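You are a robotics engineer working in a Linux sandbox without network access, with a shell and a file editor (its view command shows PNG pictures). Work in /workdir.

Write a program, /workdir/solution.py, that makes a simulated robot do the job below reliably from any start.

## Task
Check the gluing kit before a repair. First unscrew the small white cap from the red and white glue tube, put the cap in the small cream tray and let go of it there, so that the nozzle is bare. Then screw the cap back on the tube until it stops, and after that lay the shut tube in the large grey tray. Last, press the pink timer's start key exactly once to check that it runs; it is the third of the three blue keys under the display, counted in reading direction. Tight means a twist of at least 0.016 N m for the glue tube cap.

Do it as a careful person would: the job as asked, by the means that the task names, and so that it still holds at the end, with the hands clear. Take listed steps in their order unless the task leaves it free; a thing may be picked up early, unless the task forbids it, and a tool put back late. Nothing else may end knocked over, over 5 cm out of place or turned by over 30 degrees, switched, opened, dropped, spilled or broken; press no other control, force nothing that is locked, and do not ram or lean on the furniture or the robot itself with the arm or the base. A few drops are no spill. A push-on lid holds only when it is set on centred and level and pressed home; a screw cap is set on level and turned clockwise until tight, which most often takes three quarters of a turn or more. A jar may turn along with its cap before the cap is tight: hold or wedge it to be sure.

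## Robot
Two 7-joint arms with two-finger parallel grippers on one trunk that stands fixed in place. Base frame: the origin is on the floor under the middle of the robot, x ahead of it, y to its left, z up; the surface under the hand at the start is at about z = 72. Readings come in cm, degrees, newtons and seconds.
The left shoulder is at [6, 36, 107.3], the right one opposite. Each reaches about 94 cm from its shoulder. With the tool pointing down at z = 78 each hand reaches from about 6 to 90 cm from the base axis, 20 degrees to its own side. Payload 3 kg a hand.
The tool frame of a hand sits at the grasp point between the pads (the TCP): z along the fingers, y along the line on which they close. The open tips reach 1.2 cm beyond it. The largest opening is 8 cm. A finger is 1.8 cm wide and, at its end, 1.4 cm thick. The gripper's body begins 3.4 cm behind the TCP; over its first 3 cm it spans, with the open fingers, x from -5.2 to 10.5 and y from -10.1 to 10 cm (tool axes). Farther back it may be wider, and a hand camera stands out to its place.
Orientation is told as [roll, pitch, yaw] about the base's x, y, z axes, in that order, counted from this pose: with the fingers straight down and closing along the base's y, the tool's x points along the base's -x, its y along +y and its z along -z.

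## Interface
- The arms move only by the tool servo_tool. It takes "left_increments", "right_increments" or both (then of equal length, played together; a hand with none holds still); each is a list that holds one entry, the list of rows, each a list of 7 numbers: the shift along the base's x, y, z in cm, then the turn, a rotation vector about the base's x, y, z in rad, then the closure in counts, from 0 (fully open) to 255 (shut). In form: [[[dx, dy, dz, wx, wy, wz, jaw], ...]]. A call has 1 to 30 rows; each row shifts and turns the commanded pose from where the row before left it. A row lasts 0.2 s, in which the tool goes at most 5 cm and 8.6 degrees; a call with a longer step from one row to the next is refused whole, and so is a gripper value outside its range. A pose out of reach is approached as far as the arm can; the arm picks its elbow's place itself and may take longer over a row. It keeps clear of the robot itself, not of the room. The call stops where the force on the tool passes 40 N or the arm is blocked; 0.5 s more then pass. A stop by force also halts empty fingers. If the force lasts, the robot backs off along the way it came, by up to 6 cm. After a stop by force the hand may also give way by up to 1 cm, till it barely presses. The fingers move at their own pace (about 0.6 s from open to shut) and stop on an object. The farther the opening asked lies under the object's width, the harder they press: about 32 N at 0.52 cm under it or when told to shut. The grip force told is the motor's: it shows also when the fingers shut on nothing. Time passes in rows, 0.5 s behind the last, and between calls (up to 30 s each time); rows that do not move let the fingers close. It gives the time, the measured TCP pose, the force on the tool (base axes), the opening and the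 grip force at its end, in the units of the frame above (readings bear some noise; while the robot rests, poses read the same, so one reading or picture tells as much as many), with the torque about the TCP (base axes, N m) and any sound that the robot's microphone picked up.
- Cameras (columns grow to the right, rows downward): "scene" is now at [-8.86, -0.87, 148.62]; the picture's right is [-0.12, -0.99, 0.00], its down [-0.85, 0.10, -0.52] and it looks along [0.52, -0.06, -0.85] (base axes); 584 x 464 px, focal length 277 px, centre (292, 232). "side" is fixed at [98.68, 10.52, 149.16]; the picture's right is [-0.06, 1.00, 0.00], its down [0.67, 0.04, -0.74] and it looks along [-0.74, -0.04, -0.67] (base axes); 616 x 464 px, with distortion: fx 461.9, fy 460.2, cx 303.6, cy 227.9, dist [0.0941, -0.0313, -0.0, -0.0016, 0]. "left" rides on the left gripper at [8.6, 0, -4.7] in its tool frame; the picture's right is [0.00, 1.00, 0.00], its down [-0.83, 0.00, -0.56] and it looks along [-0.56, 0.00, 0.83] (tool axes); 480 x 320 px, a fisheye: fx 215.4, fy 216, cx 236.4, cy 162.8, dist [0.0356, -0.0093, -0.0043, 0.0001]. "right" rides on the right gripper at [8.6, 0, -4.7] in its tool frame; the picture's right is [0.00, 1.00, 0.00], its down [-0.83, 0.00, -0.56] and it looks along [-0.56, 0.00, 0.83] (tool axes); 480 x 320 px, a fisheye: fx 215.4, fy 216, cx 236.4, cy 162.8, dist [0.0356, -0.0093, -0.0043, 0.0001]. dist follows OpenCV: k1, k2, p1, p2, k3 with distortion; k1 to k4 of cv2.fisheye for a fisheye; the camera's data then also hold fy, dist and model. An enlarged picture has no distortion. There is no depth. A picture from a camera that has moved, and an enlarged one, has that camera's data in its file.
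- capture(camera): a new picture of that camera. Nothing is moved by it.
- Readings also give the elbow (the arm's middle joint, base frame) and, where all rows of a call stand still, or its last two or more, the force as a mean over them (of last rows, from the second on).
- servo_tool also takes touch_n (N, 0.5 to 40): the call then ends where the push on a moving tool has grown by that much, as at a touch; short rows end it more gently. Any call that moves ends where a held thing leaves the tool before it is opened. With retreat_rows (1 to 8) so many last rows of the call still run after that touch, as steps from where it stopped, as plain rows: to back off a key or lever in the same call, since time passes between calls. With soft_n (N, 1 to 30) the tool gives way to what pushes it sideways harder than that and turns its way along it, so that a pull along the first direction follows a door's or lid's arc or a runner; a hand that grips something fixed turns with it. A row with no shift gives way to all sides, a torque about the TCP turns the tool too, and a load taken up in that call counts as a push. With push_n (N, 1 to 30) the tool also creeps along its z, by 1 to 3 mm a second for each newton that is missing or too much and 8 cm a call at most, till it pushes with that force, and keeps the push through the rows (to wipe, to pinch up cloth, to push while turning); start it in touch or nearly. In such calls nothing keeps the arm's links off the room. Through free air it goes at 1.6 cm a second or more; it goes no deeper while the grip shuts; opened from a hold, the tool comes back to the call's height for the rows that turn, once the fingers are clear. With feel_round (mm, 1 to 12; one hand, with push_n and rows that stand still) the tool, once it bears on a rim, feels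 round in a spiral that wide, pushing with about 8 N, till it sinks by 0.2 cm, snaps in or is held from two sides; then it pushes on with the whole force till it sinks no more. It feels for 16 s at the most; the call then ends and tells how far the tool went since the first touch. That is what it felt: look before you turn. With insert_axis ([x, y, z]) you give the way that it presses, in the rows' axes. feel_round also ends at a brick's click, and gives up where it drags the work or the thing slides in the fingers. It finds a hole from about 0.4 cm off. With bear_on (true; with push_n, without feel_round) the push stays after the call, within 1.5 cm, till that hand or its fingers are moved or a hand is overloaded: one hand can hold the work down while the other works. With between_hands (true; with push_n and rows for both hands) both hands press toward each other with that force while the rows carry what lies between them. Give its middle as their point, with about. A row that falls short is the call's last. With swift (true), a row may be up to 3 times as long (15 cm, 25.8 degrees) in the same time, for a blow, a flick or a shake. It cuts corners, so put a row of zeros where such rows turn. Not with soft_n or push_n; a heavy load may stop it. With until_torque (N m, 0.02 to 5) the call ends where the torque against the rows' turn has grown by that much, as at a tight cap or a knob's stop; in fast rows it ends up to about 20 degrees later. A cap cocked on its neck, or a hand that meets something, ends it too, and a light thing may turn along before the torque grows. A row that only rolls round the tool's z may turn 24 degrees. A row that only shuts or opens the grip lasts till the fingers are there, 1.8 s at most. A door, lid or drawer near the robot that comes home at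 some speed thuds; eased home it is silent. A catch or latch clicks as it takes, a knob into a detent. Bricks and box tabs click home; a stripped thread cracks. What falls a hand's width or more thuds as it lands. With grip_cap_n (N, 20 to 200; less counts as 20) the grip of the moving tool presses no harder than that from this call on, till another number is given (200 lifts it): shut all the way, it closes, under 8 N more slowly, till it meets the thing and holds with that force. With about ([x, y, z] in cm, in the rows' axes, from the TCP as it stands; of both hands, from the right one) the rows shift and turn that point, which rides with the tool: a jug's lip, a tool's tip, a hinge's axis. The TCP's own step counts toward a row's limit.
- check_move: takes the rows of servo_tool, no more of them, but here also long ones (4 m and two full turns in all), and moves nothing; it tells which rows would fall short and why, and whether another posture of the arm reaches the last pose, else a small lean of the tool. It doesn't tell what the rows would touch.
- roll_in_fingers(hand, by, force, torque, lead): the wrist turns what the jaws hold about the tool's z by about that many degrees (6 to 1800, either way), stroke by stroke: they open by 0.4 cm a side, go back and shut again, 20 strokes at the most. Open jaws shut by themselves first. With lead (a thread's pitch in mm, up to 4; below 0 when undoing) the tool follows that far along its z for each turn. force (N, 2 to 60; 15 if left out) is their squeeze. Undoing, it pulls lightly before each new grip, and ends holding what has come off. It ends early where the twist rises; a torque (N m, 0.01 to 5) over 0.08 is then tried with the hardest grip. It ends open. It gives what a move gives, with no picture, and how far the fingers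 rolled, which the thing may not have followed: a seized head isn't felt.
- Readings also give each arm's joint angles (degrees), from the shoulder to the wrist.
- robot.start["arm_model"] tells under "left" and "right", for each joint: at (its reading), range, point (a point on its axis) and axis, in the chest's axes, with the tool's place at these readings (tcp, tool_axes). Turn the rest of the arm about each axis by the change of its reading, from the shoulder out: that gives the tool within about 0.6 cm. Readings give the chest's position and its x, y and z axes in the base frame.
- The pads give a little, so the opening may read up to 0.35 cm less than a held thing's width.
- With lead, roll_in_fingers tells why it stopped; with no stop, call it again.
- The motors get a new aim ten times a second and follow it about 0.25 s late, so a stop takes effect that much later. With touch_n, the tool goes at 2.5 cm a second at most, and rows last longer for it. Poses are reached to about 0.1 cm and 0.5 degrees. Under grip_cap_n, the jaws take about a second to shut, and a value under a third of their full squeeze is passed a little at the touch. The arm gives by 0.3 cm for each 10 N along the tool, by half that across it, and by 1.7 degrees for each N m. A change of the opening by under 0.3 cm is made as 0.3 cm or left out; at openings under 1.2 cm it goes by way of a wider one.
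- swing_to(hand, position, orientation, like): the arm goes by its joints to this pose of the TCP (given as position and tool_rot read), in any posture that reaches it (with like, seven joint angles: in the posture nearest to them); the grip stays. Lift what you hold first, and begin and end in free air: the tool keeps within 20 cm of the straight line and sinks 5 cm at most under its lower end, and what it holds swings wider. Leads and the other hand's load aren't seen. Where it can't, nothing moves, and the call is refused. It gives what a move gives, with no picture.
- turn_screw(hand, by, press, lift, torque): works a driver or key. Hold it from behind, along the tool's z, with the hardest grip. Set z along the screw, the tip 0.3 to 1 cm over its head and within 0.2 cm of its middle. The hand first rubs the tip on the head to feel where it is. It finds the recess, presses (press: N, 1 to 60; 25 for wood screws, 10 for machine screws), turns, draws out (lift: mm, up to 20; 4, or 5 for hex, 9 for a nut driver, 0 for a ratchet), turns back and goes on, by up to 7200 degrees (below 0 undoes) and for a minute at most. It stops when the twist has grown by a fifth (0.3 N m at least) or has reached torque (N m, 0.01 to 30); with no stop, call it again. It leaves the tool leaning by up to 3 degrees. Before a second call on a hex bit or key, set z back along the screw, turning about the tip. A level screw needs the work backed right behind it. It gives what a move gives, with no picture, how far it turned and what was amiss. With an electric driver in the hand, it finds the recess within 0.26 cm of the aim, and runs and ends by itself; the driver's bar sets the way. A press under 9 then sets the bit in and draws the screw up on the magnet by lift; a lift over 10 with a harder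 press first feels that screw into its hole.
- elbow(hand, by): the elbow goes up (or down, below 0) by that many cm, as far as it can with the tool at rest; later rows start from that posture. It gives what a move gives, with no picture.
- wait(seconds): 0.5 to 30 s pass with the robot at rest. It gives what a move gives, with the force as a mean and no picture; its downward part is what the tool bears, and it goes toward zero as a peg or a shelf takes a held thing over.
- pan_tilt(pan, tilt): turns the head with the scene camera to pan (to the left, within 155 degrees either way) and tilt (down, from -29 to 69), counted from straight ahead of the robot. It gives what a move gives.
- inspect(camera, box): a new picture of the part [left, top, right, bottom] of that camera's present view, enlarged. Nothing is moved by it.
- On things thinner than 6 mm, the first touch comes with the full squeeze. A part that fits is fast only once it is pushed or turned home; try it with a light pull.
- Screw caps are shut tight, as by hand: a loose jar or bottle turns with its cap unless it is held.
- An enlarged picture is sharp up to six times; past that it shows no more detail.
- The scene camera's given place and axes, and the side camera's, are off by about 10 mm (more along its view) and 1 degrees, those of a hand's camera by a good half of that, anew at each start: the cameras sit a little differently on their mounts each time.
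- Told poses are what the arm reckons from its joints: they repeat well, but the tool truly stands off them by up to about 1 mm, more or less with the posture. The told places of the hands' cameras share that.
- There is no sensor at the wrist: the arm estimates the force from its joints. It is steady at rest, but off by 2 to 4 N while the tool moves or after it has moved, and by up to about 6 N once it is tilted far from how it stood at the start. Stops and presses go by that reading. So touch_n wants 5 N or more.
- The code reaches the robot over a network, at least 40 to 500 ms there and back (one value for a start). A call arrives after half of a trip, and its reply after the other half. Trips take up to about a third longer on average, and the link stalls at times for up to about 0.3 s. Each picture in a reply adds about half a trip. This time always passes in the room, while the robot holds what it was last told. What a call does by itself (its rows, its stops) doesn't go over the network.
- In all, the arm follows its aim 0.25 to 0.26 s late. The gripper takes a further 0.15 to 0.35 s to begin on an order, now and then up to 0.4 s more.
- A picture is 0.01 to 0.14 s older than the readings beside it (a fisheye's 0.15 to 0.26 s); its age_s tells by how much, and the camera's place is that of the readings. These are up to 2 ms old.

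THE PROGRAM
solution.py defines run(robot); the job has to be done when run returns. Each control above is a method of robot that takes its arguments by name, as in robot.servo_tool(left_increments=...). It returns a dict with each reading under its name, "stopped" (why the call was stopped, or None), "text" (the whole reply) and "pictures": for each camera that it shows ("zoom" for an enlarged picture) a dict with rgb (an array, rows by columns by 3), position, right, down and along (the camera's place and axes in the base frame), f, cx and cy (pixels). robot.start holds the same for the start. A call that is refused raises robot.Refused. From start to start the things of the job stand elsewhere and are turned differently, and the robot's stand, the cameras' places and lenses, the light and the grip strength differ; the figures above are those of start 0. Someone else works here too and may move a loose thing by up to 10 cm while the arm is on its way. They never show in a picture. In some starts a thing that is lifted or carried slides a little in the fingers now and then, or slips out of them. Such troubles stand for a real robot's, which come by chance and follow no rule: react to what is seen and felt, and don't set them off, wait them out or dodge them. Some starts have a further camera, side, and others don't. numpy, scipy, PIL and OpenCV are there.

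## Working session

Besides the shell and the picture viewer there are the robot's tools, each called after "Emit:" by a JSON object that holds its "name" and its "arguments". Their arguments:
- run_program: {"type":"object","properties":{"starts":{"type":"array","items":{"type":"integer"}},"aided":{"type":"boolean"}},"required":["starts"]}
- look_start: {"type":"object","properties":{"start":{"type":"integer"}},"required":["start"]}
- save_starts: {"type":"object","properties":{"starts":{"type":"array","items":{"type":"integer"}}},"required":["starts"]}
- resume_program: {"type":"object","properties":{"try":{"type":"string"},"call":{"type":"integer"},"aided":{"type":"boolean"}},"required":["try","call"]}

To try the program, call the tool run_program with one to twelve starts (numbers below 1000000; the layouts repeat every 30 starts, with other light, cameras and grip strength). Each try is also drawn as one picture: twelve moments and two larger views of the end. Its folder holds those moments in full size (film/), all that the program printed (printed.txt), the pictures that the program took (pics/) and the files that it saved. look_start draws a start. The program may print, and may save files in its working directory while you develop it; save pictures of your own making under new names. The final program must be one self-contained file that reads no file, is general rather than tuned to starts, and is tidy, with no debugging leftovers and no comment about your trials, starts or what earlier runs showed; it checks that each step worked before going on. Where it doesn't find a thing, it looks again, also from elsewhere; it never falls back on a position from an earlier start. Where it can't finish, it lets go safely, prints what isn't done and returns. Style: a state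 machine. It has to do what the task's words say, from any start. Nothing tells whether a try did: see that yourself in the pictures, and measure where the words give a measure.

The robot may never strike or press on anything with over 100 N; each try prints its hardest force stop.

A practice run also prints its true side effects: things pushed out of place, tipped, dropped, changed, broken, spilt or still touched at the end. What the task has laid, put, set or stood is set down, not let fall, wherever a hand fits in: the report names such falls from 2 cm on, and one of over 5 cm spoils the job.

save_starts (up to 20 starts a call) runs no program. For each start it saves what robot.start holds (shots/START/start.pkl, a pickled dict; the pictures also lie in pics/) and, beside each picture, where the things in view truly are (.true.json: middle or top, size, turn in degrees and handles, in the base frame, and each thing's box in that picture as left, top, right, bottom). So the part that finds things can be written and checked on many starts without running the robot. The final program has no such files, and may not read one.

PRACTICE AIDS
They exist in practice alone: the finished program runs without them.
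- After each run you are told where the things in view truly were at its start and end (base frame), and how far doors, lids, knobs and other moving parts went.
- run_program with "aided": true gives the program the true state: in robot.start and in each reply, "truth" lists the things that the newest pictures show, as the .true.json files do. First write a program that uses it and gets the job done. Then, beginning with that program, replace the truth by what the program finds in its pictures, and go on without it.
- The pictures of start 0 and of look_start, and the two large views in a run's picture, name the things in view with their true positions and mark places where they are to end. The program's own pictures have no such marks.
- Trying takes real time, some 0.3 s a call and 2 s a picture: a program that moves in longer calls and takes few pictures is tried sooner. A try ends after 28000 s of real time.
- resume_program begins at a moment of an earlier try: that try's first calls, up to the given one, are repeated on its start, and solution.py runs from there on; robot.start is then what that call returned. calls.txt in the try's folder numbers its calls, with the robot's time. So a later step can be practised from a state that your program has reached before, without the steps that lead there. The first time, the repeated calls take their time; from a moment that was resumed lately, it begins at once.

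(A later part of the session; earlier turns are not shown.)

```bash
cd /workdir; cat src/e_rig.py; cat dev/hooks.py; cat dev/build.sh
```

```text
# ----------------------------------------------------------------- the robot

HANDS = LEFT, RIGHT = "left", "right"
SHOULDER = {LEFT: np.array([6.0, 36.0]), RIGHT: np.array([6.0, -36.0])}
MIRROR = {LEFT: -1, RIGHT: 1}
TIP = 1.2               # the finger tips reach so far beyond the tool's origin
REACH = 78
GRIP_FORCE = 20


class Setback(Exception):
    """A step did not work; it may be tried again."""


class Slipped(Setback):
    """What a hand held has left its fingers."""

    def __init__(self, hand):
        super().__init__(f"the {hand} hand lost what it held")
        self.hand = hand


def yaw_and_lean(tool):
    return yaw_of(tool[:3, 1]) - 90, float(np.degrees(np.arctan2(tool[2, 0], -tool[2, 2])))


def within_reach(hand, position):
    """The nearest place that a hand can get to with its fingers down."""
    out = position[:2] - SHOULDER[hand]
    return np.r_[SHOULDER[hand] + out * min(1, REACH / np.linalg.norm(out)), position[2]]


class Rig:
    """The robot, with its latest readings, its commanded poses and its cameras' true mounts."""

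    def __init__(self, robot):
        self.robot = robot
        self.reading = dict(robot.start)
        self.lenses = dict(robot.start["pictures"])
        self.mount = dict.fromkeys(HANDS, MOUNT)
        self.least_gap = dict.fromkeys(HANDS)       # set while a hand holds something
        self.opening = {hand: self.gap(hand) for hand in HANDS}
        self.aim = {hand: told_eye(self.lenses[hand]) @ inverse(MOUNT) for hand in HANDS}
        self.bias = {hand: self.reading[hand + "_position"] - self.aim[hand][:3, 3] for hand in HANDS}

    def call(self, control, **arguments):
        reply = getattr(self.robot, control)(**arguments)
        if LEFT + "_position" in reply:
            self.reading = reply
        return reply

    def tool(self, hand):
        axes = Rotation.from_euler("xyz", self.reading[hand + "_tool_rot"], degrees=True).as_matrix()
        return pose(self.reading[hand + "_position"] - self.bias[hand], axes @ pointing_down(0))

    def lag(self, hand):
        return self.tool(hand)[:3, 3] - self.aim[hand][:3, 3]

    def gap(self, hand):
        return self.reading[hand + "_finger_gap"]

    def force(self, hand):
        return np.array(self.reading.get(hand + "_mean force", self.reading[hand + "_force"]))

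    def wrist(self, hand):
        return self.reading[hand + "_joint angles"][6]

    def rows(self, hand, way, step, swing):
        """Increments that lead through poses; the robot takes shifts in whole 0.01 cm."""
        rows = []
        for goal in way:
            start = self.aim[hand]
            twist = Rotation.from_matrix(goal[:3, :3] @ start[:3, :3].T).as_rotvec()
            count = int(np.ceil(max(np.linalg.norm(goal[:3, 3] - start[:3, 3]) / step,
                                    np.degrees(np.linalg.norm(twist)) / swing, 1)))
            places = np.linspace(start[:3, 3], goal[:3, 3], count + 1).round(2)
            rows += [np.r_[shift, twist / count] for shift in np.diff(places, axis=0)]
            self.aim[hand] = goal
        return rows

    def move(self, ways, step=4.5, swing=8.3, still=0, **options):
        """Lead hands through lists of poses; tells whether a touch ended the move."""
        rows = {hand: self.rows(hand, way, step, swing) for hand, way in ways.items()}
        count = max(max(map(len, rows.values())) + still, 1)
        for hand in rows:
            jaw = float(np.clip(255 * (1 - self.opening[hand] / 8), 0, 255))
            rows[hand] = [[*map(float, row), jaw]
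                          for row in rows[hand] + [np.zeros(6)] * (count - len(rows[hand]))]
        for first in range(0, count, 30):
            lists = {hand + "_increments": [some[first:first + 30]] for hand, some in rows.items()}
            try:
                stopped = self.call("servo_tool", **lists, **options)["stopped"]
            except self.robot.Refused as refusal:
                stopped = f"refused ({refusal})"
            if stopped:
                self.call("wait", seconds=0.5)
                self.aim.update({hand: self.tool(hand) for hand in rows})
            self.check_holds()
            if stopped and "touch_n" in options and "as much as was asked" in stopped:
                return True
            if stopped:
                raise Setback(f"the move was stopped: {stopped}")
        for hand in rows:
            miss = inverse(self.aim[hand]) @ self.tool(hand)
            if np.linalg.norm(miss[:3, 3]) > 1.5 or Rotation.from_matrix(miss[:3, :3]).magnitude() > 0.1:
                self.aim[hand] = self.tool(hand)
                raise Setback(f"the {hand} arm fell short of its aim")
        return False

    def check_holds(self):
        for hand, least in self.least_gap.items():
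            if least and self.gap(hand) < least:
                self.least_gap[hand] = None
                raise Slipped(hand)

    def open(self, hand, opening):
        self.least_gap[hand], self.opening[hand] = None, opening
        self.move({hand: []}, grip_cap_n=GRIP_FORCE)

    def grasp(self, hand, least, most):
        """Shut the fingers gently; tells whether they hold something of the expected width."""
        self.open(hand, 0)
        if self.gap(hand) > most:
            self.call("wait", seconds=1)
        if least < self.gap(hand) < most:
            self.least_gap[hand] = 0.6 * least
        return self.least_gap[hand] is not None

    def easy_yaw(self, hand, position, yaw, period=360):
        """Of the yaws that count as the same, the one nearest to the middle of the wrist's range."""
        middle = yaw_of(position[:2] - SHOULDER[hand]) + 45 * MIRROR[hand]
        return wrap(yaw, middle - period / 2, period)

    def route(self, hand, *stops):
        """Poses through stops (position, yaw, lean) that turn the way the wrist can go."""
        here, (yaw, lean) = self.aim[hand][:3, 3], yaw_and_lean(self.aim[hand])
        by_wrist = yaw_of(here[:2] - SHOULDER[hand]) - MIRROR[hand] * self.wrist(hand)
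        last, way = np.r_[here, wrap(yaw, by_wrist - 180), lean], []
        for position, yaw, lean in stops:
            stop = np.r_[position, yaw, lean]
            count = int(max(abs(stop - last)[3:]) // 60) + 1
            way += [pose(point[:3], pointing_down(*point[3:]))
                    for point in np.linspace(last, stop, count + 1)[1:]]
            last = stop
        return way

    def go(self, hand, position, yaw, lean=0.0, **options):
        return self.move({hand: self.route(hand, (position, yaw, lean))}, **options)

    def shift(self, hand, by, **options):
        return self.move({hand: [pose(by) @ self.aim[hand]]}, **options)

    def rise(self, hand, height):
        if self.aim[hand][2, 3] < height - 0.1:
            self.shift(hand, (height - self.aim[hand][2, 3]) * Z, step=3)

    def spin(self, hand, angle, lead=0.0, swing=23, still=0):
        """Roll a downward hand anticlockwise, seen from above; it rises by the lead each turn."""
        angles = np.linspace(0, angle, int(abs(angle) // 100) + 2)[1:]
        way = [self.aim[hand] @ nudge((0, 0, -lead * a / 360, 0, 0, -a)) for a in angles]
        self.move({hand: way}, swing=swing, still=still)

    def roll(self, hand, angle, torque, lead):
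        """Screw on what is between the fingers; tells how far, and whether the twist ended it."""
        self.least_gap[hand] = None
        reply = self.call("roll_in_fingers", hand=hand, by=angle, torque=torque, lead=10 * lead)
        self.aim[hand], self.opening[hand] = self.tool(hand), self.gap(hand)
        self.check_holds()
        return reply["fingers rolled"], "twist" in (reply["stopped"] or "")

    def lower_until_borne(self, hand, depth):
        """Go down in short steps till the hand feels a rest; tells whether it did."""
        unloaded = self.force(hand)[2]
        for _ in range(int(np.ceil(depth / 0.15))):
            self.shift(hand, -0.15 * Z, still=2)
            if self.force(hand)[2] > unloaded + 2.5:
                return True
            unloaded = min(unloaded, self.force(hand)[2])
        return False

    def look(self, camera, points=None):
        """A view of a camera, enlarged to show the given points."""
        if points is None:
            picture = self.lenses[camera] = self.call("capture", camera=camera)["pictures"][camera]
        else:
            lens = self.lenses[camera]
            eye = self.tool(camera) @ self.mount[camera] if camera in HANDS else told_eye(lens)
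            spots = pixels(lens, carry(inverse(eye), points))
            size = np.array(np.shape(lens["rgb"])[1::-1])
            half = np.clip(np.ptp(spots, axis=0).max() / 2 + 6, 28, size.min() / 2 - 1)
            middle = np.clip((spots.min(axis=0) + spots.max(axis=0)) / 2, half, size - half)
            box = [int(value) for value in (*(middle - half), *(middle + half))]
            picture = self.call("inspect", camera=camera, box=box)["pictures"]["zoom"]
        if camera not in HANDS:
            return View(picture, told_eye(picture))
        tool = told_eye(picture) @ inverse(MOUNT)
        return View(picture, tool @ self.mount[camera], tool)

    def calibrate(self):
        """Find how each hand's camera truly sits, from where it shows the empty fingers."""
        shots = {hand: [] for hand in HANDS}
        for opening in (2.4, 6.5):
            self.opening.update(dict.fromkeys(HANDS, opening))
            self.move({hand: [] for hand in HANDS})
            self.call("wait", seconds=0.5)
            for hand in HANDS:
                reach = opening / 2 + 2.4
                corners = carry(self.tool(hand), patch([-1, 1], [-reach, reach], [-1.5, 1.8]))
                shots[hand].append((self.look(hand, corners), fingers_shape(self.gap(hand))))
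        for hand in HANDS:
            step, shares = fit(lambda step: [(view, shape, inverse(MOUNT @ nudge(step)))
                                             for view, shape in shots[hand]], MOUNT_SPREAD)
            if shares.mean() < 0.45:
                raise Setback(f"the {hand} camera does not show its fingers clearly")
            self.mount[hand] = MOUNT @ nudge(step)



# ======== development hooks ========
import pickle, sys, traceback, time
np.set_printoptions(precision=2, suppress=True, linewidth=200)
REC = []; DBG = []; KNOWN = {}
def dbg(*a): DBG.append(" ".join(str(x) for x in a))
_fit = fit
OVER = []
def fit(scene, spread, search=True):
    v, sh = _fit(scene, spread, search)
    f = sys._getframe(1); who = f.f_code.co_name + "<" + f.f_back.f_code.co_name
    items = []
    for view, shape, placed in scene(v):
        rows = shape(inverse(placed)[:3, 3]); items.append((view.lens.get("n", -1), pixels(view.lens, carry(placed, rows[:, :3])).astype(np.float32)))
    OVER.append((who, sh, items))
    dbg("   fit", len(OVER) - 1, who, "pics", sorted({n for n, _ in items}), "v", v, "sh", sh)
    return v, sh
class Spy:
    def __init__(s, robot):
        s.r = robot; s.start = robot.start; s.Refused = robot.Refused; s.n = 0; s.pics = 0
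        REC.append(("start", {}, robot.start))
    def __getattr__(s, name):
        def call(**k):
            o = getattr(s.r, name)(**k); s.n += 1
            for p in (o.get("pictures") or {}).values(): p["n"] = s.pics; s.pics += 1
            REC.append((name, k, o))
            f = sys._getframe(1); names = []
            while f and len(names) < 7:
                names.append(f.f_code.co_name); f = f.f_back
            who = "<".join([n for n in names if n not in ("call", "move", "run", "<module>")][:2])
            if "left_position" in o:
                g = lambda h, n: np.array(o.get(h + "_mean " + n, o[h + "_" + n]))
                hs = "".join(h[0].upper() for h in HANDS if h + "_increments" in k)
                dbg(s.n, "%.1f" % o["clock"], who, hs, "L", np.array(o["left_position"]), "y%.0f" % o["left_tool_rot"][2], "j%.0f" % o["left_joint angles"][6], "g", o["left_finger_gap"], "F", g("left", "force").round(1), "| R", np.array(o["right_position"]).round(1), "j%.0f" % o["right_joint angles"][6], "g", o["right_finger_gap"], "F", g("right", "force").round(1), "Mz", o["right_moment"][2], o["stopped"] or "", {a: b for a, b in o.items() if not a.startswith(("left_", "right_", "chest", "head", "stopped")) and a not in ("text", "clock", "pictures", "truth")} or "")
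            else:
                t = {x["name"]: x for x in o.get("truth") or [] if "centre" in x}
                dbg(s.n, "pic", s.pics - 1, k["camera"], who, *[f"{n[-4:]} {t[n]['centre']} t{t[n].get('tilt')} y{t[n].get('yaw')}" for n in ("glue tube", "glue tube cap") if n in t])
            return o
        return call
_print = print
def print(*a):
    _print(*a); dbg("##", *a)
def prepare(job): pass
RESUME = None
STATES = {}
_next = Job.next_state
def _snap(self):
    import copy
    d = {k: v for k, v in self.__dict__.items() if k != "rig"}; d["cap"] = self.cap.name; d["where"] = dict(self.where)
    if "cap" in d["where"]: d["where"]["cap"] = (d["where"]["cap"][0].name, d["where"]["cap"][1])
    r = {k: v for k, v in self.rig.__dict__.items() if k != "robot"}
    STATES[self.rig.robot.n] = copy.deepcopy((d, r)); st = _next(self); dbg("STATE", st.name, "call", self.rig.robot.n)
    return st
Job.next_state = _snap
def restore(spy, run, call):
    d, r = pickle.load(open(f"/workdir/runs/{run}/states.pkl", "rb"))[call]
    job = Job.__new__(Job); job.__dict__.update(d); job.rig = Rig.__new__(Rig); job.rig.__dict__.update(r); job.rig.robot = spy; spy.n = call
    job.cap = Cap[d["cap"]]
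    if "cap" in job.where: job.where["cap"] = ({t.name: t for t in (STANDING_CAP, LYING_CAP)}[job.where["cap"][0]], job.where["cap"][1])
    return job
_home = Job.check_cap_home
def _prove(self):
    rig = self.rig; rig.grasp(LEFT, *CAP_WIDTHS); g = [rig.gap(LEFT)]
    for _ in range(2): rig.spin(LEFT, -13, swing=5, still=1); g.append(rig.gap(LEFT))
    print("  PROOF gaps", g); rig.open(LEFT, 2.4); _home(self)
Job.check_cap_home = _prove
def run(robot):
    try:
        job = restore(Spy(robot), *RESUME) if RESUME else Job(Spy(robot)); prepare(job); job.run()
    except Exception:
        print(traceback.format_exc()[-900:])
    finally:
        open("dbg.txt", "w").write("\n".join(DBG) + "\n")
        pickle.dump((REC, OVER), open("rec.pkl", "wb")); pickle.dump(STATES, open("states.pkl", "wb"))
#!/bin/bash
# usage: build.sh [extra files...]   (no args: the clean program)
cd /workdir; cat src/*.py "$@" > solution.py; python3 -m py_compile solution.py && python3 -m pyflakes solution.py 2>/dev/null | head; wc -l solution.py
```

```bash
cd /workdir; cat src/a_geometry.py src/b_fit.py src/c_shapes.py
```

```text
from collections import Counter
from dataclasses import dataclass
from enum import Enum, auto
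from itertools import product

import cv2
import numpy as np
from scipy.spatial.transform import Rotation

# ------------------------------------------------------------------ geometry
# Lengths are in cm and angles in degrees.  A pose is a 4 x 4 matrix.

X, Y, Z = np.eye(3)


def pose(position=(0, 0, 0), axes=np.eye(3)):
    matrix = np.eye(4)
    matrix[:3, :3], matrix[:3, 3] = axes, position
    return matrix


def turn(axis, angle):
    return Rotation.from_rotvec(np.radians(angle) * np.asarray(axis, float)).as_matrix()


def nudge(step):
    """The pose for a shift (three numbers) and a rotation vector (up to three more)."""
    step = np.r_[step, np.zeros(6 - len(step))]
    return pose(step[:3], turn(step[3:], 1))


def inverse(matrix):
    return np.linalg.inv(matrix)


def carry(matrix, points):
    return np.asarray(points, float) @ matrix[:3, :3].T + matrix[:3, 3]


def unit(vectors):
    return vectors / (np.linalg.norm(vectors, axis=-1, keepdims=True) + 1e-12)


def frame(z_axis, x_hint):
    """Axes with the given z, and x as near to the hint as it can be."""
    z_axis = unit(np.asarray(z_axis, float))
    x_axis = unit(x_hint - z_axis * (z_axis @ x_hint))
    return np.c_[x_axis, np.cross(z_axis, x_axis), z_axis]


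def heading(yaw):
    return turn(Z, yaw) @ X


def yaw_of(vector):
    return float(np.degrees(np.arctan2(vector[1], vector[0])))


def angle_between(a, b):
    return float(np.degrees(np.arccos(np.clip(unit(a) @ unit(b), -1, 1))))


def wrap(angle, lowest=-180.0, period=360.0):
    return (angle - lowest) % period + lowest


def pointing_down(yaw, lean=0.0):
    """Tool axes with the fingers down; a lean lifts the side of the hand camera."""
    return turn(Z, yaw) @ turn(Y, lean) @ np.diag([-1.0, 1.0, -1.0])


def ball(centre, radius):
    return centre + radius * np.r_[np.eye(3), -np.eye(3)]


# ------------------------------------------------------------------ pictures

ANY_EDGE, DARK, RED, BLUE = (0, 0, 0), (-1, 0, 0), (0, 1, 0), (0, -1, 0)


def tints(rgb):
    """Brightness, redness and blueness, as logarithms so that shade matters little."""
    red, green, blue = np.moveaxis(np.log(rgb.astype(np.float32) + 25), -1, 0)
    return np.dstack([(red + green + blue) / 3, red - green, blue - green])


def gradients(image, blur):
    smooth = cv2.GaussianBlur(image, (0, 0), blur)
    return [cv2.Sobel(smooth, cv2.CV_32F, dx, 1 - dx, scale=1 / 8) for dx in (1, 0)]


def told_eye(picture):
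    axes = np.array([picture[name] for name in ("right", "down", "along")], float).T
    return pose(picture["position"], Rotation.from_matrix(axes).as_matrix())


def pixels(lens, points):
    """Where points given in a camera's own axes show in its picture."""
    x, y, z = np.asarray(points, float).T
    radius = np.hypot(x, y) + 1e-9
    if lens.get("model") == "fisheye":
        angle = np.arctan2(radius, z)
        scale = angle * np.polyval([*lens["dist"][::-1], 1], angle ** 2) / radius
    else:
        scale = 1 / np.maximum(z, 1e-3)
    return np.c_[lens["cx"] + lens["f"] * x * scale,
                 lens["cy"] + lens.get("fy", lens["f"]) * y * scale]


class View:
    """A picture, the pose of the eye that took it, and that of the hand under the eye."""

    def __init__(self, picture, eye, tool=None):
        self.lens, self.eye, self.tool = picture, eye, tool
        self.rgb = np.asarray(picture["rgb"])
        self.gradients = gradients(tints(self.rgb), 1.5)
        grain = np.median(np.linalg.norm(self.gradients[0], axis=2))
        self.faint = max(0.012, 2.5 * float(grain))

    def pixels(self, points):
        return pixels(self.lens, carry(inverse(self.eye), points))

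    def edges(self, spots, normals, colours, reach, keep=6):
        """Offsets and weights of the clearest edges along the normal of each spot."""
        steps = np.arange(-reach - 1, reach + 2)
        grid = (spots[:, None] + steps[:, None] * normals[:, None]).astype(np.float32)
        gx, gy = (cv2.remap(g, grid, None, cv2.INTER_LINEAR) for g in self.gradients)
        nx, ny = normals.T[:, :, None, None]
        coloured = colours.any(axis=1)[:, None]

        def size(gradient):
            signed = -(gradient * colours[:, None]).sum(axis=2)
            return np.where(coloured, signed, np.linalg.norm(gradient, axis=2))

        across, along = size(gx * nx + gy * ny), abs(size(gy * nx - gx * ny))
        before, here, after = across[:, :-2], across[:, 1:-1], across[:, 2:]
        strength = np.maximum(here - 1.5 * along[:, 1:-1], 0) * (here > before) * (here >= after)
        offsets = steps[1:-1] + (before - after) / np.minimum(2 * (before + after - 2 * here), -1e-9)
        best = np.argsort(-strength, axis=1)[:, :keep]
        strength = np.take_along_axis(strength, best, 1)
        faint = np.where(coloured, 2.0, 1.0) * self.faint
        return (np.take_along_axis(offsets, best, 1).clip(-reach - 1, reach + 1),
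                strength ** 2 / (strength ** 2 + faint ** 2))


# -------------------------------------------------------------------- shapes
# A shape is a function of the eye's place in the shape's own frame.  It gives rows of
# twelve numbers: a point on an edge, the edge's tangent, the way out, the colour inside.

def edge_rows(points, tangents, outward, colour):
    return np.hstack(np.broadcast_arrays(points, tangents, np.array(outward, float),
                                         np.array(colour, float)))


def line(start, end, count, outward=Z, colour=ANY_EDGE):
    start, end = np.array(start, float), np.array(end, float)
    share = (np.arange(count)[:, None] + 1) / (count + 1)
    return edge_rows(start + share * (end - start), unit(end - start), outward, colour)


def flanks(eye, low, high, count, colour=ANY_EDGE):
    """Both outlines of the band between two sections (height, x radius, y radius)."""
    low, high = np.array(low, float), np.array(high, float)
    height, a, b = (low + (np.arange(count)[:, None] + 0.5) / count * (high - low)).T
    _, slope_a, slope_b = (high - low) / (high[0] - low[0])
    towards, distance = np.arctan2(eye[1] / b, eye[0] / a), np.hypot(eye[0] / a, eye[1] / b)
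    rows = []
    for side in (-1, 1):
        angle = towards + side * np.pi / 2
        for _ in range(3):
            widening = slope_a / a * np.cos(angle) ** 2 + slope_b / b * np.sin(angle) ** 2
            cosine = (1 + widening * (eye[2] - height)) / distance
            angle = towards + side * np.arccos(cosine.clip(-1, 1))
        c, s = np.cos(angle), np.sin(angle)
        rows.append(edge_rows(np.c_[a * c, b * s, height],
                              np.c_[slope_a * c, slope_b * s, np.ones(count)],
                              np.c_[b * c, a * s, 0 * c], colour)[abs(cosine) < 0.95])
    return np.vstack(rows)


def arc(eye, height, radius, count, span=(-180, 180), outward=None, colour=ANY_EDGE):
    """Part of a circle round the z axis; the span is counted from the side of the eye."""
    share = (np.arange(count) + 0.5) / count
    angle = np.arctan2(eye[1], eye[0]) + np.radians(span[0] + share * (span[1] - span[0]))
    radial = np.c_[np.cos(angle), np.sin(angle), np.zeros(count)]
    return edge_rows(radius * radial + height * Z, np.cross(Z, radial),
                     radial if outward is None else outward, colour)


# ------------------------------------------------------------------- fitting

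def edge_evidence(scene, values, spread, reach):
    """For all outline points: how they move with the values, and the edges near them."""
    nearby = [scene(values + 0.01 * step) for step in np.diag(spread)]
    slopes, offsets, weights, parts = [], [], [], []
    for index, (view, shape, placed) in enumerate(scene(values)):
        rows = shape(inverse(placed)[:3, 3])
        points, tangents, outward, colours = np.split(rows, 4, axis=1)

        def spots_of(points, placed=placed):
            return pixels(view.lens, carry(placed, points))

        spots = spots_of(points)
        normals = unit(spots_of(points + 0.01 * tangents) - spots) @ [[0, 1], [-1, 0]]
        way_out = spots_of(points + 0.01 * outward) - spots
        normals *= np.where((normals * way_out).sum(axis=1) < 0, -1, 1)[:, None]
        seen = ((spots > 2) & (spots < np.subtract(view.rgb.shape[1::-1], 3))).all(axis=1)
        if not seen.any():
            continue
        slope = np.array([((spots_of(points, other[index][2]) - spots) * normals).sum(axis=1)
                          for other in nearby]).T[seen] / 0.01
        far = reach or int(np.clip(3 * np.linalg.norm(slope, axis=1).max(), 5, 110))
        offset, weight = view.edges(spots[seen], normals[seen], colours[seen], far)
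        slopes.append(slope)
        offsets.append(offset)
        weights.append(weight)
        parts.append(np.full(len(slope), index))
    if not slopes:
        return None
    return np.vstack(slopes), np.vstack(offsets), np.vstack(weights), np.concatenate(parts)


def fit(scene, spread, search=True):
    """Find the values, zero within their spread, that lay outlines on edges in the pictures.

    scene(values) lists (view, shape, pose of the shape in the eye's frame).
    The result is the values and, for each entry of the list, the share of its outline found.
    """
    spread = np.array(spread, float)
    random = np.random.default_rng(0)
    best = np.zeros(len(spread))
    shares = np.zeros(len(scene(best)))
    rounds = [(None, 2500, (6, 4, 3, 2)), (14, 0, (3, 2, 1.5))] if search else [(14, 0, (5, 3, 2))]
    for reach, guesses, widths in rounds + [(5, 0, (1.5, 1.2, 1.0))]:
        evidence = edge_evidence(scene, best * spread, spread, reach)
        if evidence is None:
            return best * spread, shares
        slopes, offsets, weights, parts = (a.astype(np.float32) for a in evidence)

        def matches(trials, width):
            misses = offsets - ((trials - best) @ slopes.T).astype(np.float32)[..., None]
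            return weights * np.exp(-0.5 * (misses / np.float32(width)) ** 2), misses

        def ranked(trials, width):
            merit = np.concatenate([matches(some, width)[0].max(axis=2).sum(axis=1)
                                    for some in np.array_split(trials, len(trials) // 200 + 1)])
            return trials[np.argsort(0.004 * len(slopes) * (trials ** 2).sum(axis=1) - merit)]

        trials = np.vstack([best, 1.2 * random.normal(size=(guesses, len(spread)))])
        trials = ranked(trials, widths[0])[:40]
        for width in np.repeat(widths, 3):
            match, misses = matches(trials, width)
            trust = match.max(axis=2) / (2 * width) ** 2
            miss = (match * misses).sum(axis=2) / (match.sum(axis=2) + 1e-9)
            stiffness = (slopes.T * trust[:, None]) @ slopes + np.eye(len(spread))
            pull = (trust * miss) @ slopes - trials
            trials = trials + np.linalg.solve(stiffness, pull[..., None])[..., 0]
        winner = ranked(trials, widths[-1])[0]
        found = matches(winner[None], 1.5)[0][0].max(axis=1)
        shares = np.array([found[parts == i].sum() / max(1, (parts == i).sum())
                           for i in range(len(shares))])
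        best = winner
    return best * spread, shares


MOUNT = pose((8.6, 0, -4.7), frame((-0.5625, 0, 0.8268), Y))    # a hand's camera in its tool frame
MOUNT_SPREAD = (0.3, 0.3, 0.7, 0.35, 0.35, 0.35)


def fingers_shape(gap):
    """The black pads and grey shanks of a hand, in its tool frame."""
    finger = np.vstack([
        line((0.89, 0.05, 1.0), (0.89, 0.95, 1.0), 6, Z, DARK),
        line((0.89, 0.95, 1.0), (0.89, 0.95, -0.5), 8, Y, DARK),
        line((0.89, 1.44, 1.0), (0.89, 1.45, -0.5), 6),
        line((0.89, 0.05, -0.5), (0.89, 0.95, -0.5), 4),
        line((-0.89, 0.05, -0.5), (-0.89, 0.81, -0.5), 5, -Z, DARK),
        line((0.89, 0.95, -0.5), (-0.89, 0.81, -0.5), 6, Y, DARK),
        line((-0.89, 0.05, -0.5), (-0.89, 0.05, 1.0), 6, -Y, DARK),
        line((0.89, 1.55, -0.5), (0.89, 2.6, -2.05), 8),
        line((-0.89, 0.77, -0.5), (-0.89, 1.6, -2.05), 8)])
    finger[:, 1] += gap / 2
    both = np.vstack([finger, finger * [1, -1, 1, 1, -1, 1, 1, -1, 1, 1, 1, 1]])
    return lambda eye: both


# The tube's frame lies on the top of its neck, with z along the nozzle and y along the
# crimp.  The cap's frame lies in its mouth, with z toward its tip.
TUBE_LENGTH = 12.2      # from the top of the neck to the end of the crimp
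CAP_LENGTH = 3.125
CAP_HOME = -0.62        # the height of the mouth of a tight cap


def cap_shape(eye):
    rows = [flanks(eye, (0, 0.67, 0.67), (1.0, 0.67, 0.67), 6),
            flanks(eye, (1.7, 0.43, 0.43), (CAP_LENGTH, 0.34, 0.34), 8)]
    rows.append(arc(eye, CAP_LENGTH, 0.34, 12) if eye[2] > CAP_LENGTH
                else arc(eye, CAP_LENGTH, 0.34, 6, (-85, 85)))
    rows.append(mouth_shape(eye) if eye[2] < -1 else arc(eye, 0, 0.67, 10, (-85, 85)))
    return np.vstack(rows)


def mouth_shape(eye):
    return np.vstack([arc(eye, 0, 0.67, 18), arc(eye, 0, 0.505, 18, colour=DARK)])


def tight_cap_shape(eye):
    rows = cap_shape(eye - CAP_HOME * Z)
    rows[:, 2] += CAP_HOME
    return rows


def nozzle_shape(eye):
    return np.vstack([arc(eye, -0.62, 0.46, 8, (-80, 80)), arc(eye, 0, 0.46, 8, (100, 260)),
                      flanks(eye, (-0.62, 0.46, 0.46), (0, 0.46, 0.46), 3),
                      flanks(eye, (0.4, 0.17, 0.17), (1.8, 0.075, 0.075), 8)])


def tube_shape(eye, gripped=False):
    """The body and shoulder of the tube, which is narrower in a grip."""
    narrow, shoulder = (0.865, (1.13, 1.095)) if gripped else (1.0, (1.2, 1.2))
    crimp, tail = (-11.95, 0.07, 1.98 * narrow), (-8, 0.46, 1.7 * narrow)
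    label, top = np.array((-4.6, 0.79, 1.45 * narrow)), np.array((-1.2, *shoulder))
    oval = np.array([*shoulder, 1] * 2 + [1] * 6)
    far_side = (80, 280) if eye[2] > 3 else (-70, 70)
    return np.vstack([flanks(eye, crimp, tail, 8, RED), flanks(eye, tail, label, 7),
                      flanks(eye, label, (label + top) / 2, 4),
                      flanks(eye, (label + top) / 2, top, 6, RED),
                      line((0, -crimp[2], crimp[0]), (0, crimp[2], crimp[0]), 8, -Z, RED),
                      arc(eye, -1.2, 1, 16, (-75, 75), Z, RED) * oval,
                      arc(eye, -1.03, 1, 16, far_side) * oval])


def gripped_tube_shape(eye):
    return tube_shape(eye, gripped=True)


def rectangle(length, width, height, count, colour=ANY_EDGE):
    corners = np.array([(1, 1), (-1, 1), (-1, -1), (1, -1), (1, 1)]) * (length / 2, width / 2)
    corners = np.c_[corners, np.full(5, height)]
    return np.vstack([line(a, b, count, unit((a + b) * (1, 1, 0)), colour)
                      for a, b in zip(corners, corners[1:])])


def tray_shape(length, width, height, colour=ANY_EDGE):
    """The rim of a tray and, for each wall, the foot that can be seen."""
    rim, inner_rim, foot, inner_foot = (
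        rectangle(length - less, width - less, z, 9, tint) for less, z, tint in
        ((0, height, colour), (1, height, ANY_EDGE), (0, 0, colour), (1, 0.3, ANY_EDGE)))

    def shape(eye):
        facing = ((eye - foot[:, :3]) * foot[:, 6:9]).sum(axis=1) > 0
        return np.vstack([rim[~facing], inner_foot[~facing], inner_rim, foot[facing]])
    return shape


# The timer's frame lies on its middle key, with x up its face and z out of it.
TIMER_SLOPE = 26.0
START_KEY = np.array([0, -2.0, 0])
DISPLAY = np.array([3.12, 0, -0.22])


def timer_shape(eye):
    parts = [(arc(eye, -0.05, 0.61, 10, colour=BLUE), (0, y, 0)) for y in (-2, 0, 2)]
    parts += [(rectangle(2.5, 5.0, 0, 6, BLUE), DISPLAY),
              (np.vstack([line((0, y, -0.6), (4, y, -0.6), 8, np.sign(y) * Y, RED)
                          for y in (-3.85, 3.85)]), (0, 0, 0))]
    return np.vstack([rows + np.r_[place, np.zeros(9)] for rows, place in parts])
```

```bash
cd /workdir; cat src/d_search.py; cat dev/rv.py; ls runs/019_start33 runs/019_start33/pics | head -70
```

```text
# ----------------------------------------------------------------- searching

TABLE = 72.0


@dataclass(frozen=True)
class Thing:
    """How a thing looks when it rests on the table."""
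    name: str
    shape: object
    rest: np.ndarray        # the pose of its shape, from the spot of the table under its middle
    level: float            # the height over the table of most of its outline
    radius: float
    cell: float             # the fineness of the search
    period: float           # the turn after which it looks the same
    spread: tuple           # how far the fit may stray from what the search gave
    looks_right: object     # a test of its colours

    def at(self, x, y, yaw):
        return pose((x, y, TABLE), turn(Z, yaw)) @ self.rest

    def spot(self, placed):
        """The point of the table under the middle of the thing, and its yaw."""
        on_table = placed @ inverse(self.rest)
        return np.r_[on_table[:2, 3], TABLE], yaw_of(on_table[:3, 0])


def tints_at(view, placed, points):
    """The tints at some points of a thing; not a number if most are out of view."""
    spots = np.rint(view.pixels(carry(placed, points))).astype(int)
    spots = spots[((spots >= 0) & (spots < view.rgb.shape[1::-1])).all(axis=1)]
    if len(spots) < len(points) / 4:
        return np.full((1, 3), np.nan)
    return tints(view.rgb[None, spots[:, 1], spots[:, 0]])[0]


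def colour_at(view, placed, points):
    return np.median(tints_at(view, placed, points), axis=0)


def patch(xs, ys, zs):
    return np.array(np.meshgrid(xs, ys, zs), float).reshape(3, -1).T


def tray_colour(view, placed, length, width, height):
    """How a tray differs from the table round it: in brightness, in blueness, in gaudiness."""
    inside = patch(np.linspace(-0.4, 0.4, 9) * length, np.linspace(-0.4, 0.4, 7) * width, [height])
    round_it = tints_at(view, placed, rectangle(length + 3 + height, width + 3 + height, 0, 12)[:, :3])
    table = np.median(round_it[np.argsort(round_it[:, 0])[len(round_it) // 2:]], axis=0)
    difference = tints_at(view, placed, inside) - table
    bright, _, blue = np.median(difference, axis=0)
    return bright, blue, np.percentile(np.hypot(difference[:, 1], difference[:, 2]), 65)


def is_cream(view, placed):
    bright, blue, gaudy = tray_colour(view, placed, 11, 8, 1.8)
    return bright > -0.3 and blue > -0.05 and gaudy < 0.15


def is_grey(view, placed):
    bright, blue, gaudy = tray_colour(view, placed, 26, 18, 5)
    return bright < 0.2 and blue > 0.02 and gaudy < 0.35


def is_red_and_white(view, placed):
    tail, label = (colour_at(view, placed, patch([0], [-0.4, 0, 0.4], np.linspace(low, high, 5)))
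                   for low, high in ((-11.3, -9), (-6.3, -4.8)))
    return tail[1] > 0.3 and label[1] < 0.5 * tail[1]


def is_pink_and_blue(view, placed):
    keys = colour_at(view, placed, patch([-0.2, 0.2], [-2, 0, 2], [0]))
    face = colour_at(view, placed, patch([-0.8, 0, 0.8], [-3.1, -1, 1, 3.1], [-0.2]))
    return face[1] > 0.1 and keys[1] < face[1] - 0.1 and keys[2] > face[2] - 0.1


def is_white(view, placed):
    body = colour_at(view, placed, patch([-0.15, 0.15], [-0.15, 0.15], np.linspace(0.4, 2.8, 7)))
    bright, red, blue = body - colour_at(view, placed, patch([-1.6, 1.6], [-1.6, 1.6], [0, 1, 2, 3]))
    return bright > -0.45 and abs(red) < 0.15 and -0.08 < blue < 0.3


FLAT = (0.5, 0.5, 0.2, 1.5, 1.5, 3)
TUBE = Thing("glue tube", tube_shape, pose((5.2, 0, 1.27), frame(turn(Y, -5) @ X, Z)),
             0.7, 7.0, 0.22, 360, (0.2, 0.4, 0.5, 3, 1.5, 4), is_red_and_white)
CREAM_TRAY = Thing("cream tray", tray_shape(11, 8, 1.8), pose(), 1.8, 6.8, 0.25, 180, FLAT, is_cream)
GREY_TRAY = Thing("grey tray", tray_shape(26, 18, 5, DARK), pose(), 5.0, 15.8, 0.4, 180, FLAT, is_grey)
TIMER = Thing("timer", timer_shape, pose((-2.6, 0, 2.35), turn(Y, -TIMER_SLOPE)),
              2.8, 4.5, 0.25, 360, (0.4, 0.4, 0.3, 1, 1, 4), is_pink_and_blue)
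STANDING_CAP = Thing("standing cap", cap_shape, pose((0, 0, 0.3)),
                     1.8, 1.8, 0.08, 1, (0.15, 0.15, 0.25, 3, 3), is_white)
LYING_CAP = Thing("lying cap", cap_shape, pose((-1.55, 0, 0.8), frame(turn(Y, 4) @ X, Z)),
                  0.7, 1.8, 0.1, 360, (0.2, 0.15, 0.15, 6, 4), is_white)


def edge_fields(view, xs, ys, level):
    """Edge directions in a top view: of any edge, of brightness and of redness."""
    grid = view.pixels(patch(xs, ys, [level])).reshape(len(ys), len(xs), 2).astype(np.float32)
    top = cv2.remap(view.rgb, grid, None, cv2.INTER_LINEAR, borderMode=cv2.BORDER_REPLICATE)
    gx, gy = gradients(tints(top), 1.0)
    slope = (gx + 1j * gy) * ((grid > 0) & (grid < view.rgb.shape[1::-1])).all(axis=2)[..., None]
    doubled = (slope ** 2).sum(axis=2)
    faint = max(0.025, 2 * float(np.median(abs(doubled))) ** 0.5)
    fields = [doubled / (abs(doubled) + faint ** 2)]
    fields += [slope[..., i] / np.hypot(abs(slope[..., i]), 2 * faint) for i in (0, 1)]
    return [[cv2.GaussianBlur(part.astype(np.float32), (0, 0), 1.0) for part in (f.real, f.imag)]
            for f in fields]


def search_tile(view, thing, centre, half_size):
    """Scores and poses of the best matches of a thing's outline in a small part of the table."""
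    cell = thing.cell
    margin, half = int(1.5 * thing.radius / cell) + 2, int(half_size / cell)
    xs, ys = (middle + cell * np.arange(-half - margin, half + margin + 1) for middle in centre[:2])
    level, eye, size = TABLE + thing.level, view.eye[:3, 3], 2 * half + 1
    fields = edge_fields(view, xs, ys, level)
    steps = max(1, round(np.radians(thing.period) * thing.radius / cell / 4))
    best, best_yaw = np.full((size, size), -1.0, np.float32), np.zeros((size, size))
    for yaw in np.arange(steps) * thing.period / steps:
        placed = thing.at(centre[0], centre[1], yaw)
        rows = thing.shape(carry(inverse(placed), eye))

        def cast(points):
            rays = carry(placed, points) - eye
            flat = eye + rays * (level - eye[2]) / rays[:, 2:] - centre
            return (flat[:, 0] + 1j * flat[:, 1]) / cell

        spots = cast(rows[:, :3])
        normals = 1j * (cast(rows[:, :3] + 0.01 * rows[:, 3:6]) - spots)
        way_out = cast(rows[:, :3] + 0.01 * rows[:, 6:9]) - spots
        normals *= np.sign((normals.conj() * way_out).real + 1e-12) / (abs(normals) + 1e-12)
        sign = rows[:, 9] + rows[:, 10]
        wanted = np.where(sign == 0, normals ** 2, -2 * sign * normals)
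        kinds = (abs(rows[:, 9]) + 2 * abs(rows[:, 10])).astype(int)
        corners = np.rint(np.c_[spots.imag, spots.real]).clip(-margin, margin).astype(int) + margin
        score = np.zeros_like(best)
        for (row, column), kind, direction in zip(corners, kinds, wanted.tolist()):
            for field, weight in zip(fields[kind], (direction.real, direction.imag)):
                score += weight / len(rows) * field[row:row + size, column:column + size]
        best_yaw[score > best] = yaw
        best = np.maximum(best, score)

    found = []
    for _ in range(6):
        row, column = np.unravel_index(best.argmax(), best.shape)
        found.append((float(best[row, column]),
                      thing.at(xs[column + margin], ys[row + margin], best_yaw[row, column])))
        cv2.circle(best, (int(column), int(row)), int(0.5 * thing.radius / cell), -1, -1)
    return found


def search(view, thing, centre, half_size):
    """Scores and poses of what looks like the thing round a point, the best first."""
    largest = 0.17 * (view.eye[2, 3] - TABLE) * (2 if thing.level < 1 else 1)
    half_size = np.broadcast_to(half_size, 2)
    counts = np.ceil(half_size / largest).astype(int)
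    xs, ys = (middle + half * ((2 * np.arange(count) + 1) / count - 1)
              for middle, half, count in zip(centre, half_size, counts))
    found = [match for tile in patch(xs, ys, [TABLE])
             for match in search_tile(view, thing, tile, max(half_size / counts))]
    found.sort(key=lambda match: -match[0])
    return [match for match in found[:24] if thing.looks_right(view, match[1])]


def refine(views, shape, placed, spread, search=True):
    """Fit a shape to some views; the pose, and the share of its outline that was found."""
    seen_from = [inverse(view.eye) @ placed for view in views]
    step, shares = fit(lambda step: [(view, shape, start @ nudge(step))
                                     for view, start in zip(views, seen_from)], spread, search)
    return placed @ nudge(step), float(shares.mean())

# usage: rv.py RUN fit|pic n n n ...  -> v/r.png
import sys,pickle,cv2,numpy as np
sys.path.insert(0,'/workdir/dev')
def load(run):
    REC,OVER=pickle.load(open(f'/workdir/runs/{run}/rec.pkl','rb'))
    P={}
    for name,k,o in REC:
        for p in (o.get('pictures') or {}).values():
            if 'n' in p: P[p['n']]=p
    return REC,OVER,P
def tile(ims,cols,size):
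    out=[]
    for im in ims:
        s=size/max(im.shape[:2]);im=cv2.resize(im,None,fx=s,fy=s,interpolation=cv2.INTER_AREA if s<1 else cv2.INTER_CUBIC)
        c=np.zeros((size,size,3),np.uint8);c[:im.shape[0],:im.shape[1]]=im[:size,:size];out.append(c)
    while len(out)%cols: out.append(np.zeros((size,size,3),np.uint8))
    return np.vstack([np.hstack(out[i:i+cols]) for i in range(0,len(out),cols)])
if __name__=='__main__':
    ims=[];run=None;mode='pic'
    for a in sys.argv[1:]:
        if '_start' in a: REC,OVER,P=load(a);run=a;continue
        if a in('fit','pic'): mode=a;continue
        n=int(a)
        if mode=='pic':
            im=P[n]['rgb'][:,:,::-1].copy();cv2.putText(im,f'{run[-8:]} p{n}',(4,16),0,.55,(0,255,255),2);ims.append(im)
        else:
            who,sh,items=OVER[n];d={}
            for k,uv in items:
                im=d.setdefault(k,P[k]['rgb'][:,:,::-1].copy())
                for u,v in uv:
                    if abs(u)<5e3 and abs(v)<5e3: cv2.circle(im,(int(u*16),int(v*16)),22,(0,255,0),-1,cv2.LINE_AA,4)
            for k,im in d.items(): cv2.putText(im,f'f{n} p{k} {who[:14]}',(4,16),0,.55,(0,255,255),2);ims.append(im)
    cols=min(len(ims),3 if len(ims)<=6 else 4);size=640 if len(ims)<=2 else 500 if cols==3 else 380
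    cv2.imwrite('/workdir/v/r.png',tile(ims,cols,size))
runs/019_start33:
calls.txt
dbg.txt
film
film.png
pics
printed.txt
rec.pkl
solution.py
states.pkl

runs/019_start33/pics:
000_left.json
000_left.png
000_right.json
000_right.png
000_scene.json
000_scene.png
000_side.json
000_side.png
004_zoom.json
004_zoom.png
005_zoom.json
005_zoom.png
009_zoom.json
009_zoom.png
010_zoom.json
010_zoom.png
011_zoom.json
011_zoom.png
012_zoom.json
012_zoom.png
015_zoom.json
015_zoom.png
017_zoom.json
017_zoom.png
026_zoom.json
026_zoom.png
028_zoom.json
028_zoom.png
030_zoom.json
030_zoom.png
033_zoom.json
033_zoom.png
053_zoom.json
053_zoom.png
054_zoom.json
054_zoom.png
059_zoom.json
059_zoom.png
060_zoom.json
060_zoom.png
073_zoom.json
073_zoom.png
075_zoom.json
075_zoom.png
076_zoom.json
076_zoom.png
079_zoom.json
079_zoom.png
087_zoom.json
087_zoom.png
091_zoom.json
091_zoom.png
093_zoom.json
093_zoom.png
094_zoom.json
094_zoom.png
095_zoom.json
095_zoom.png
```

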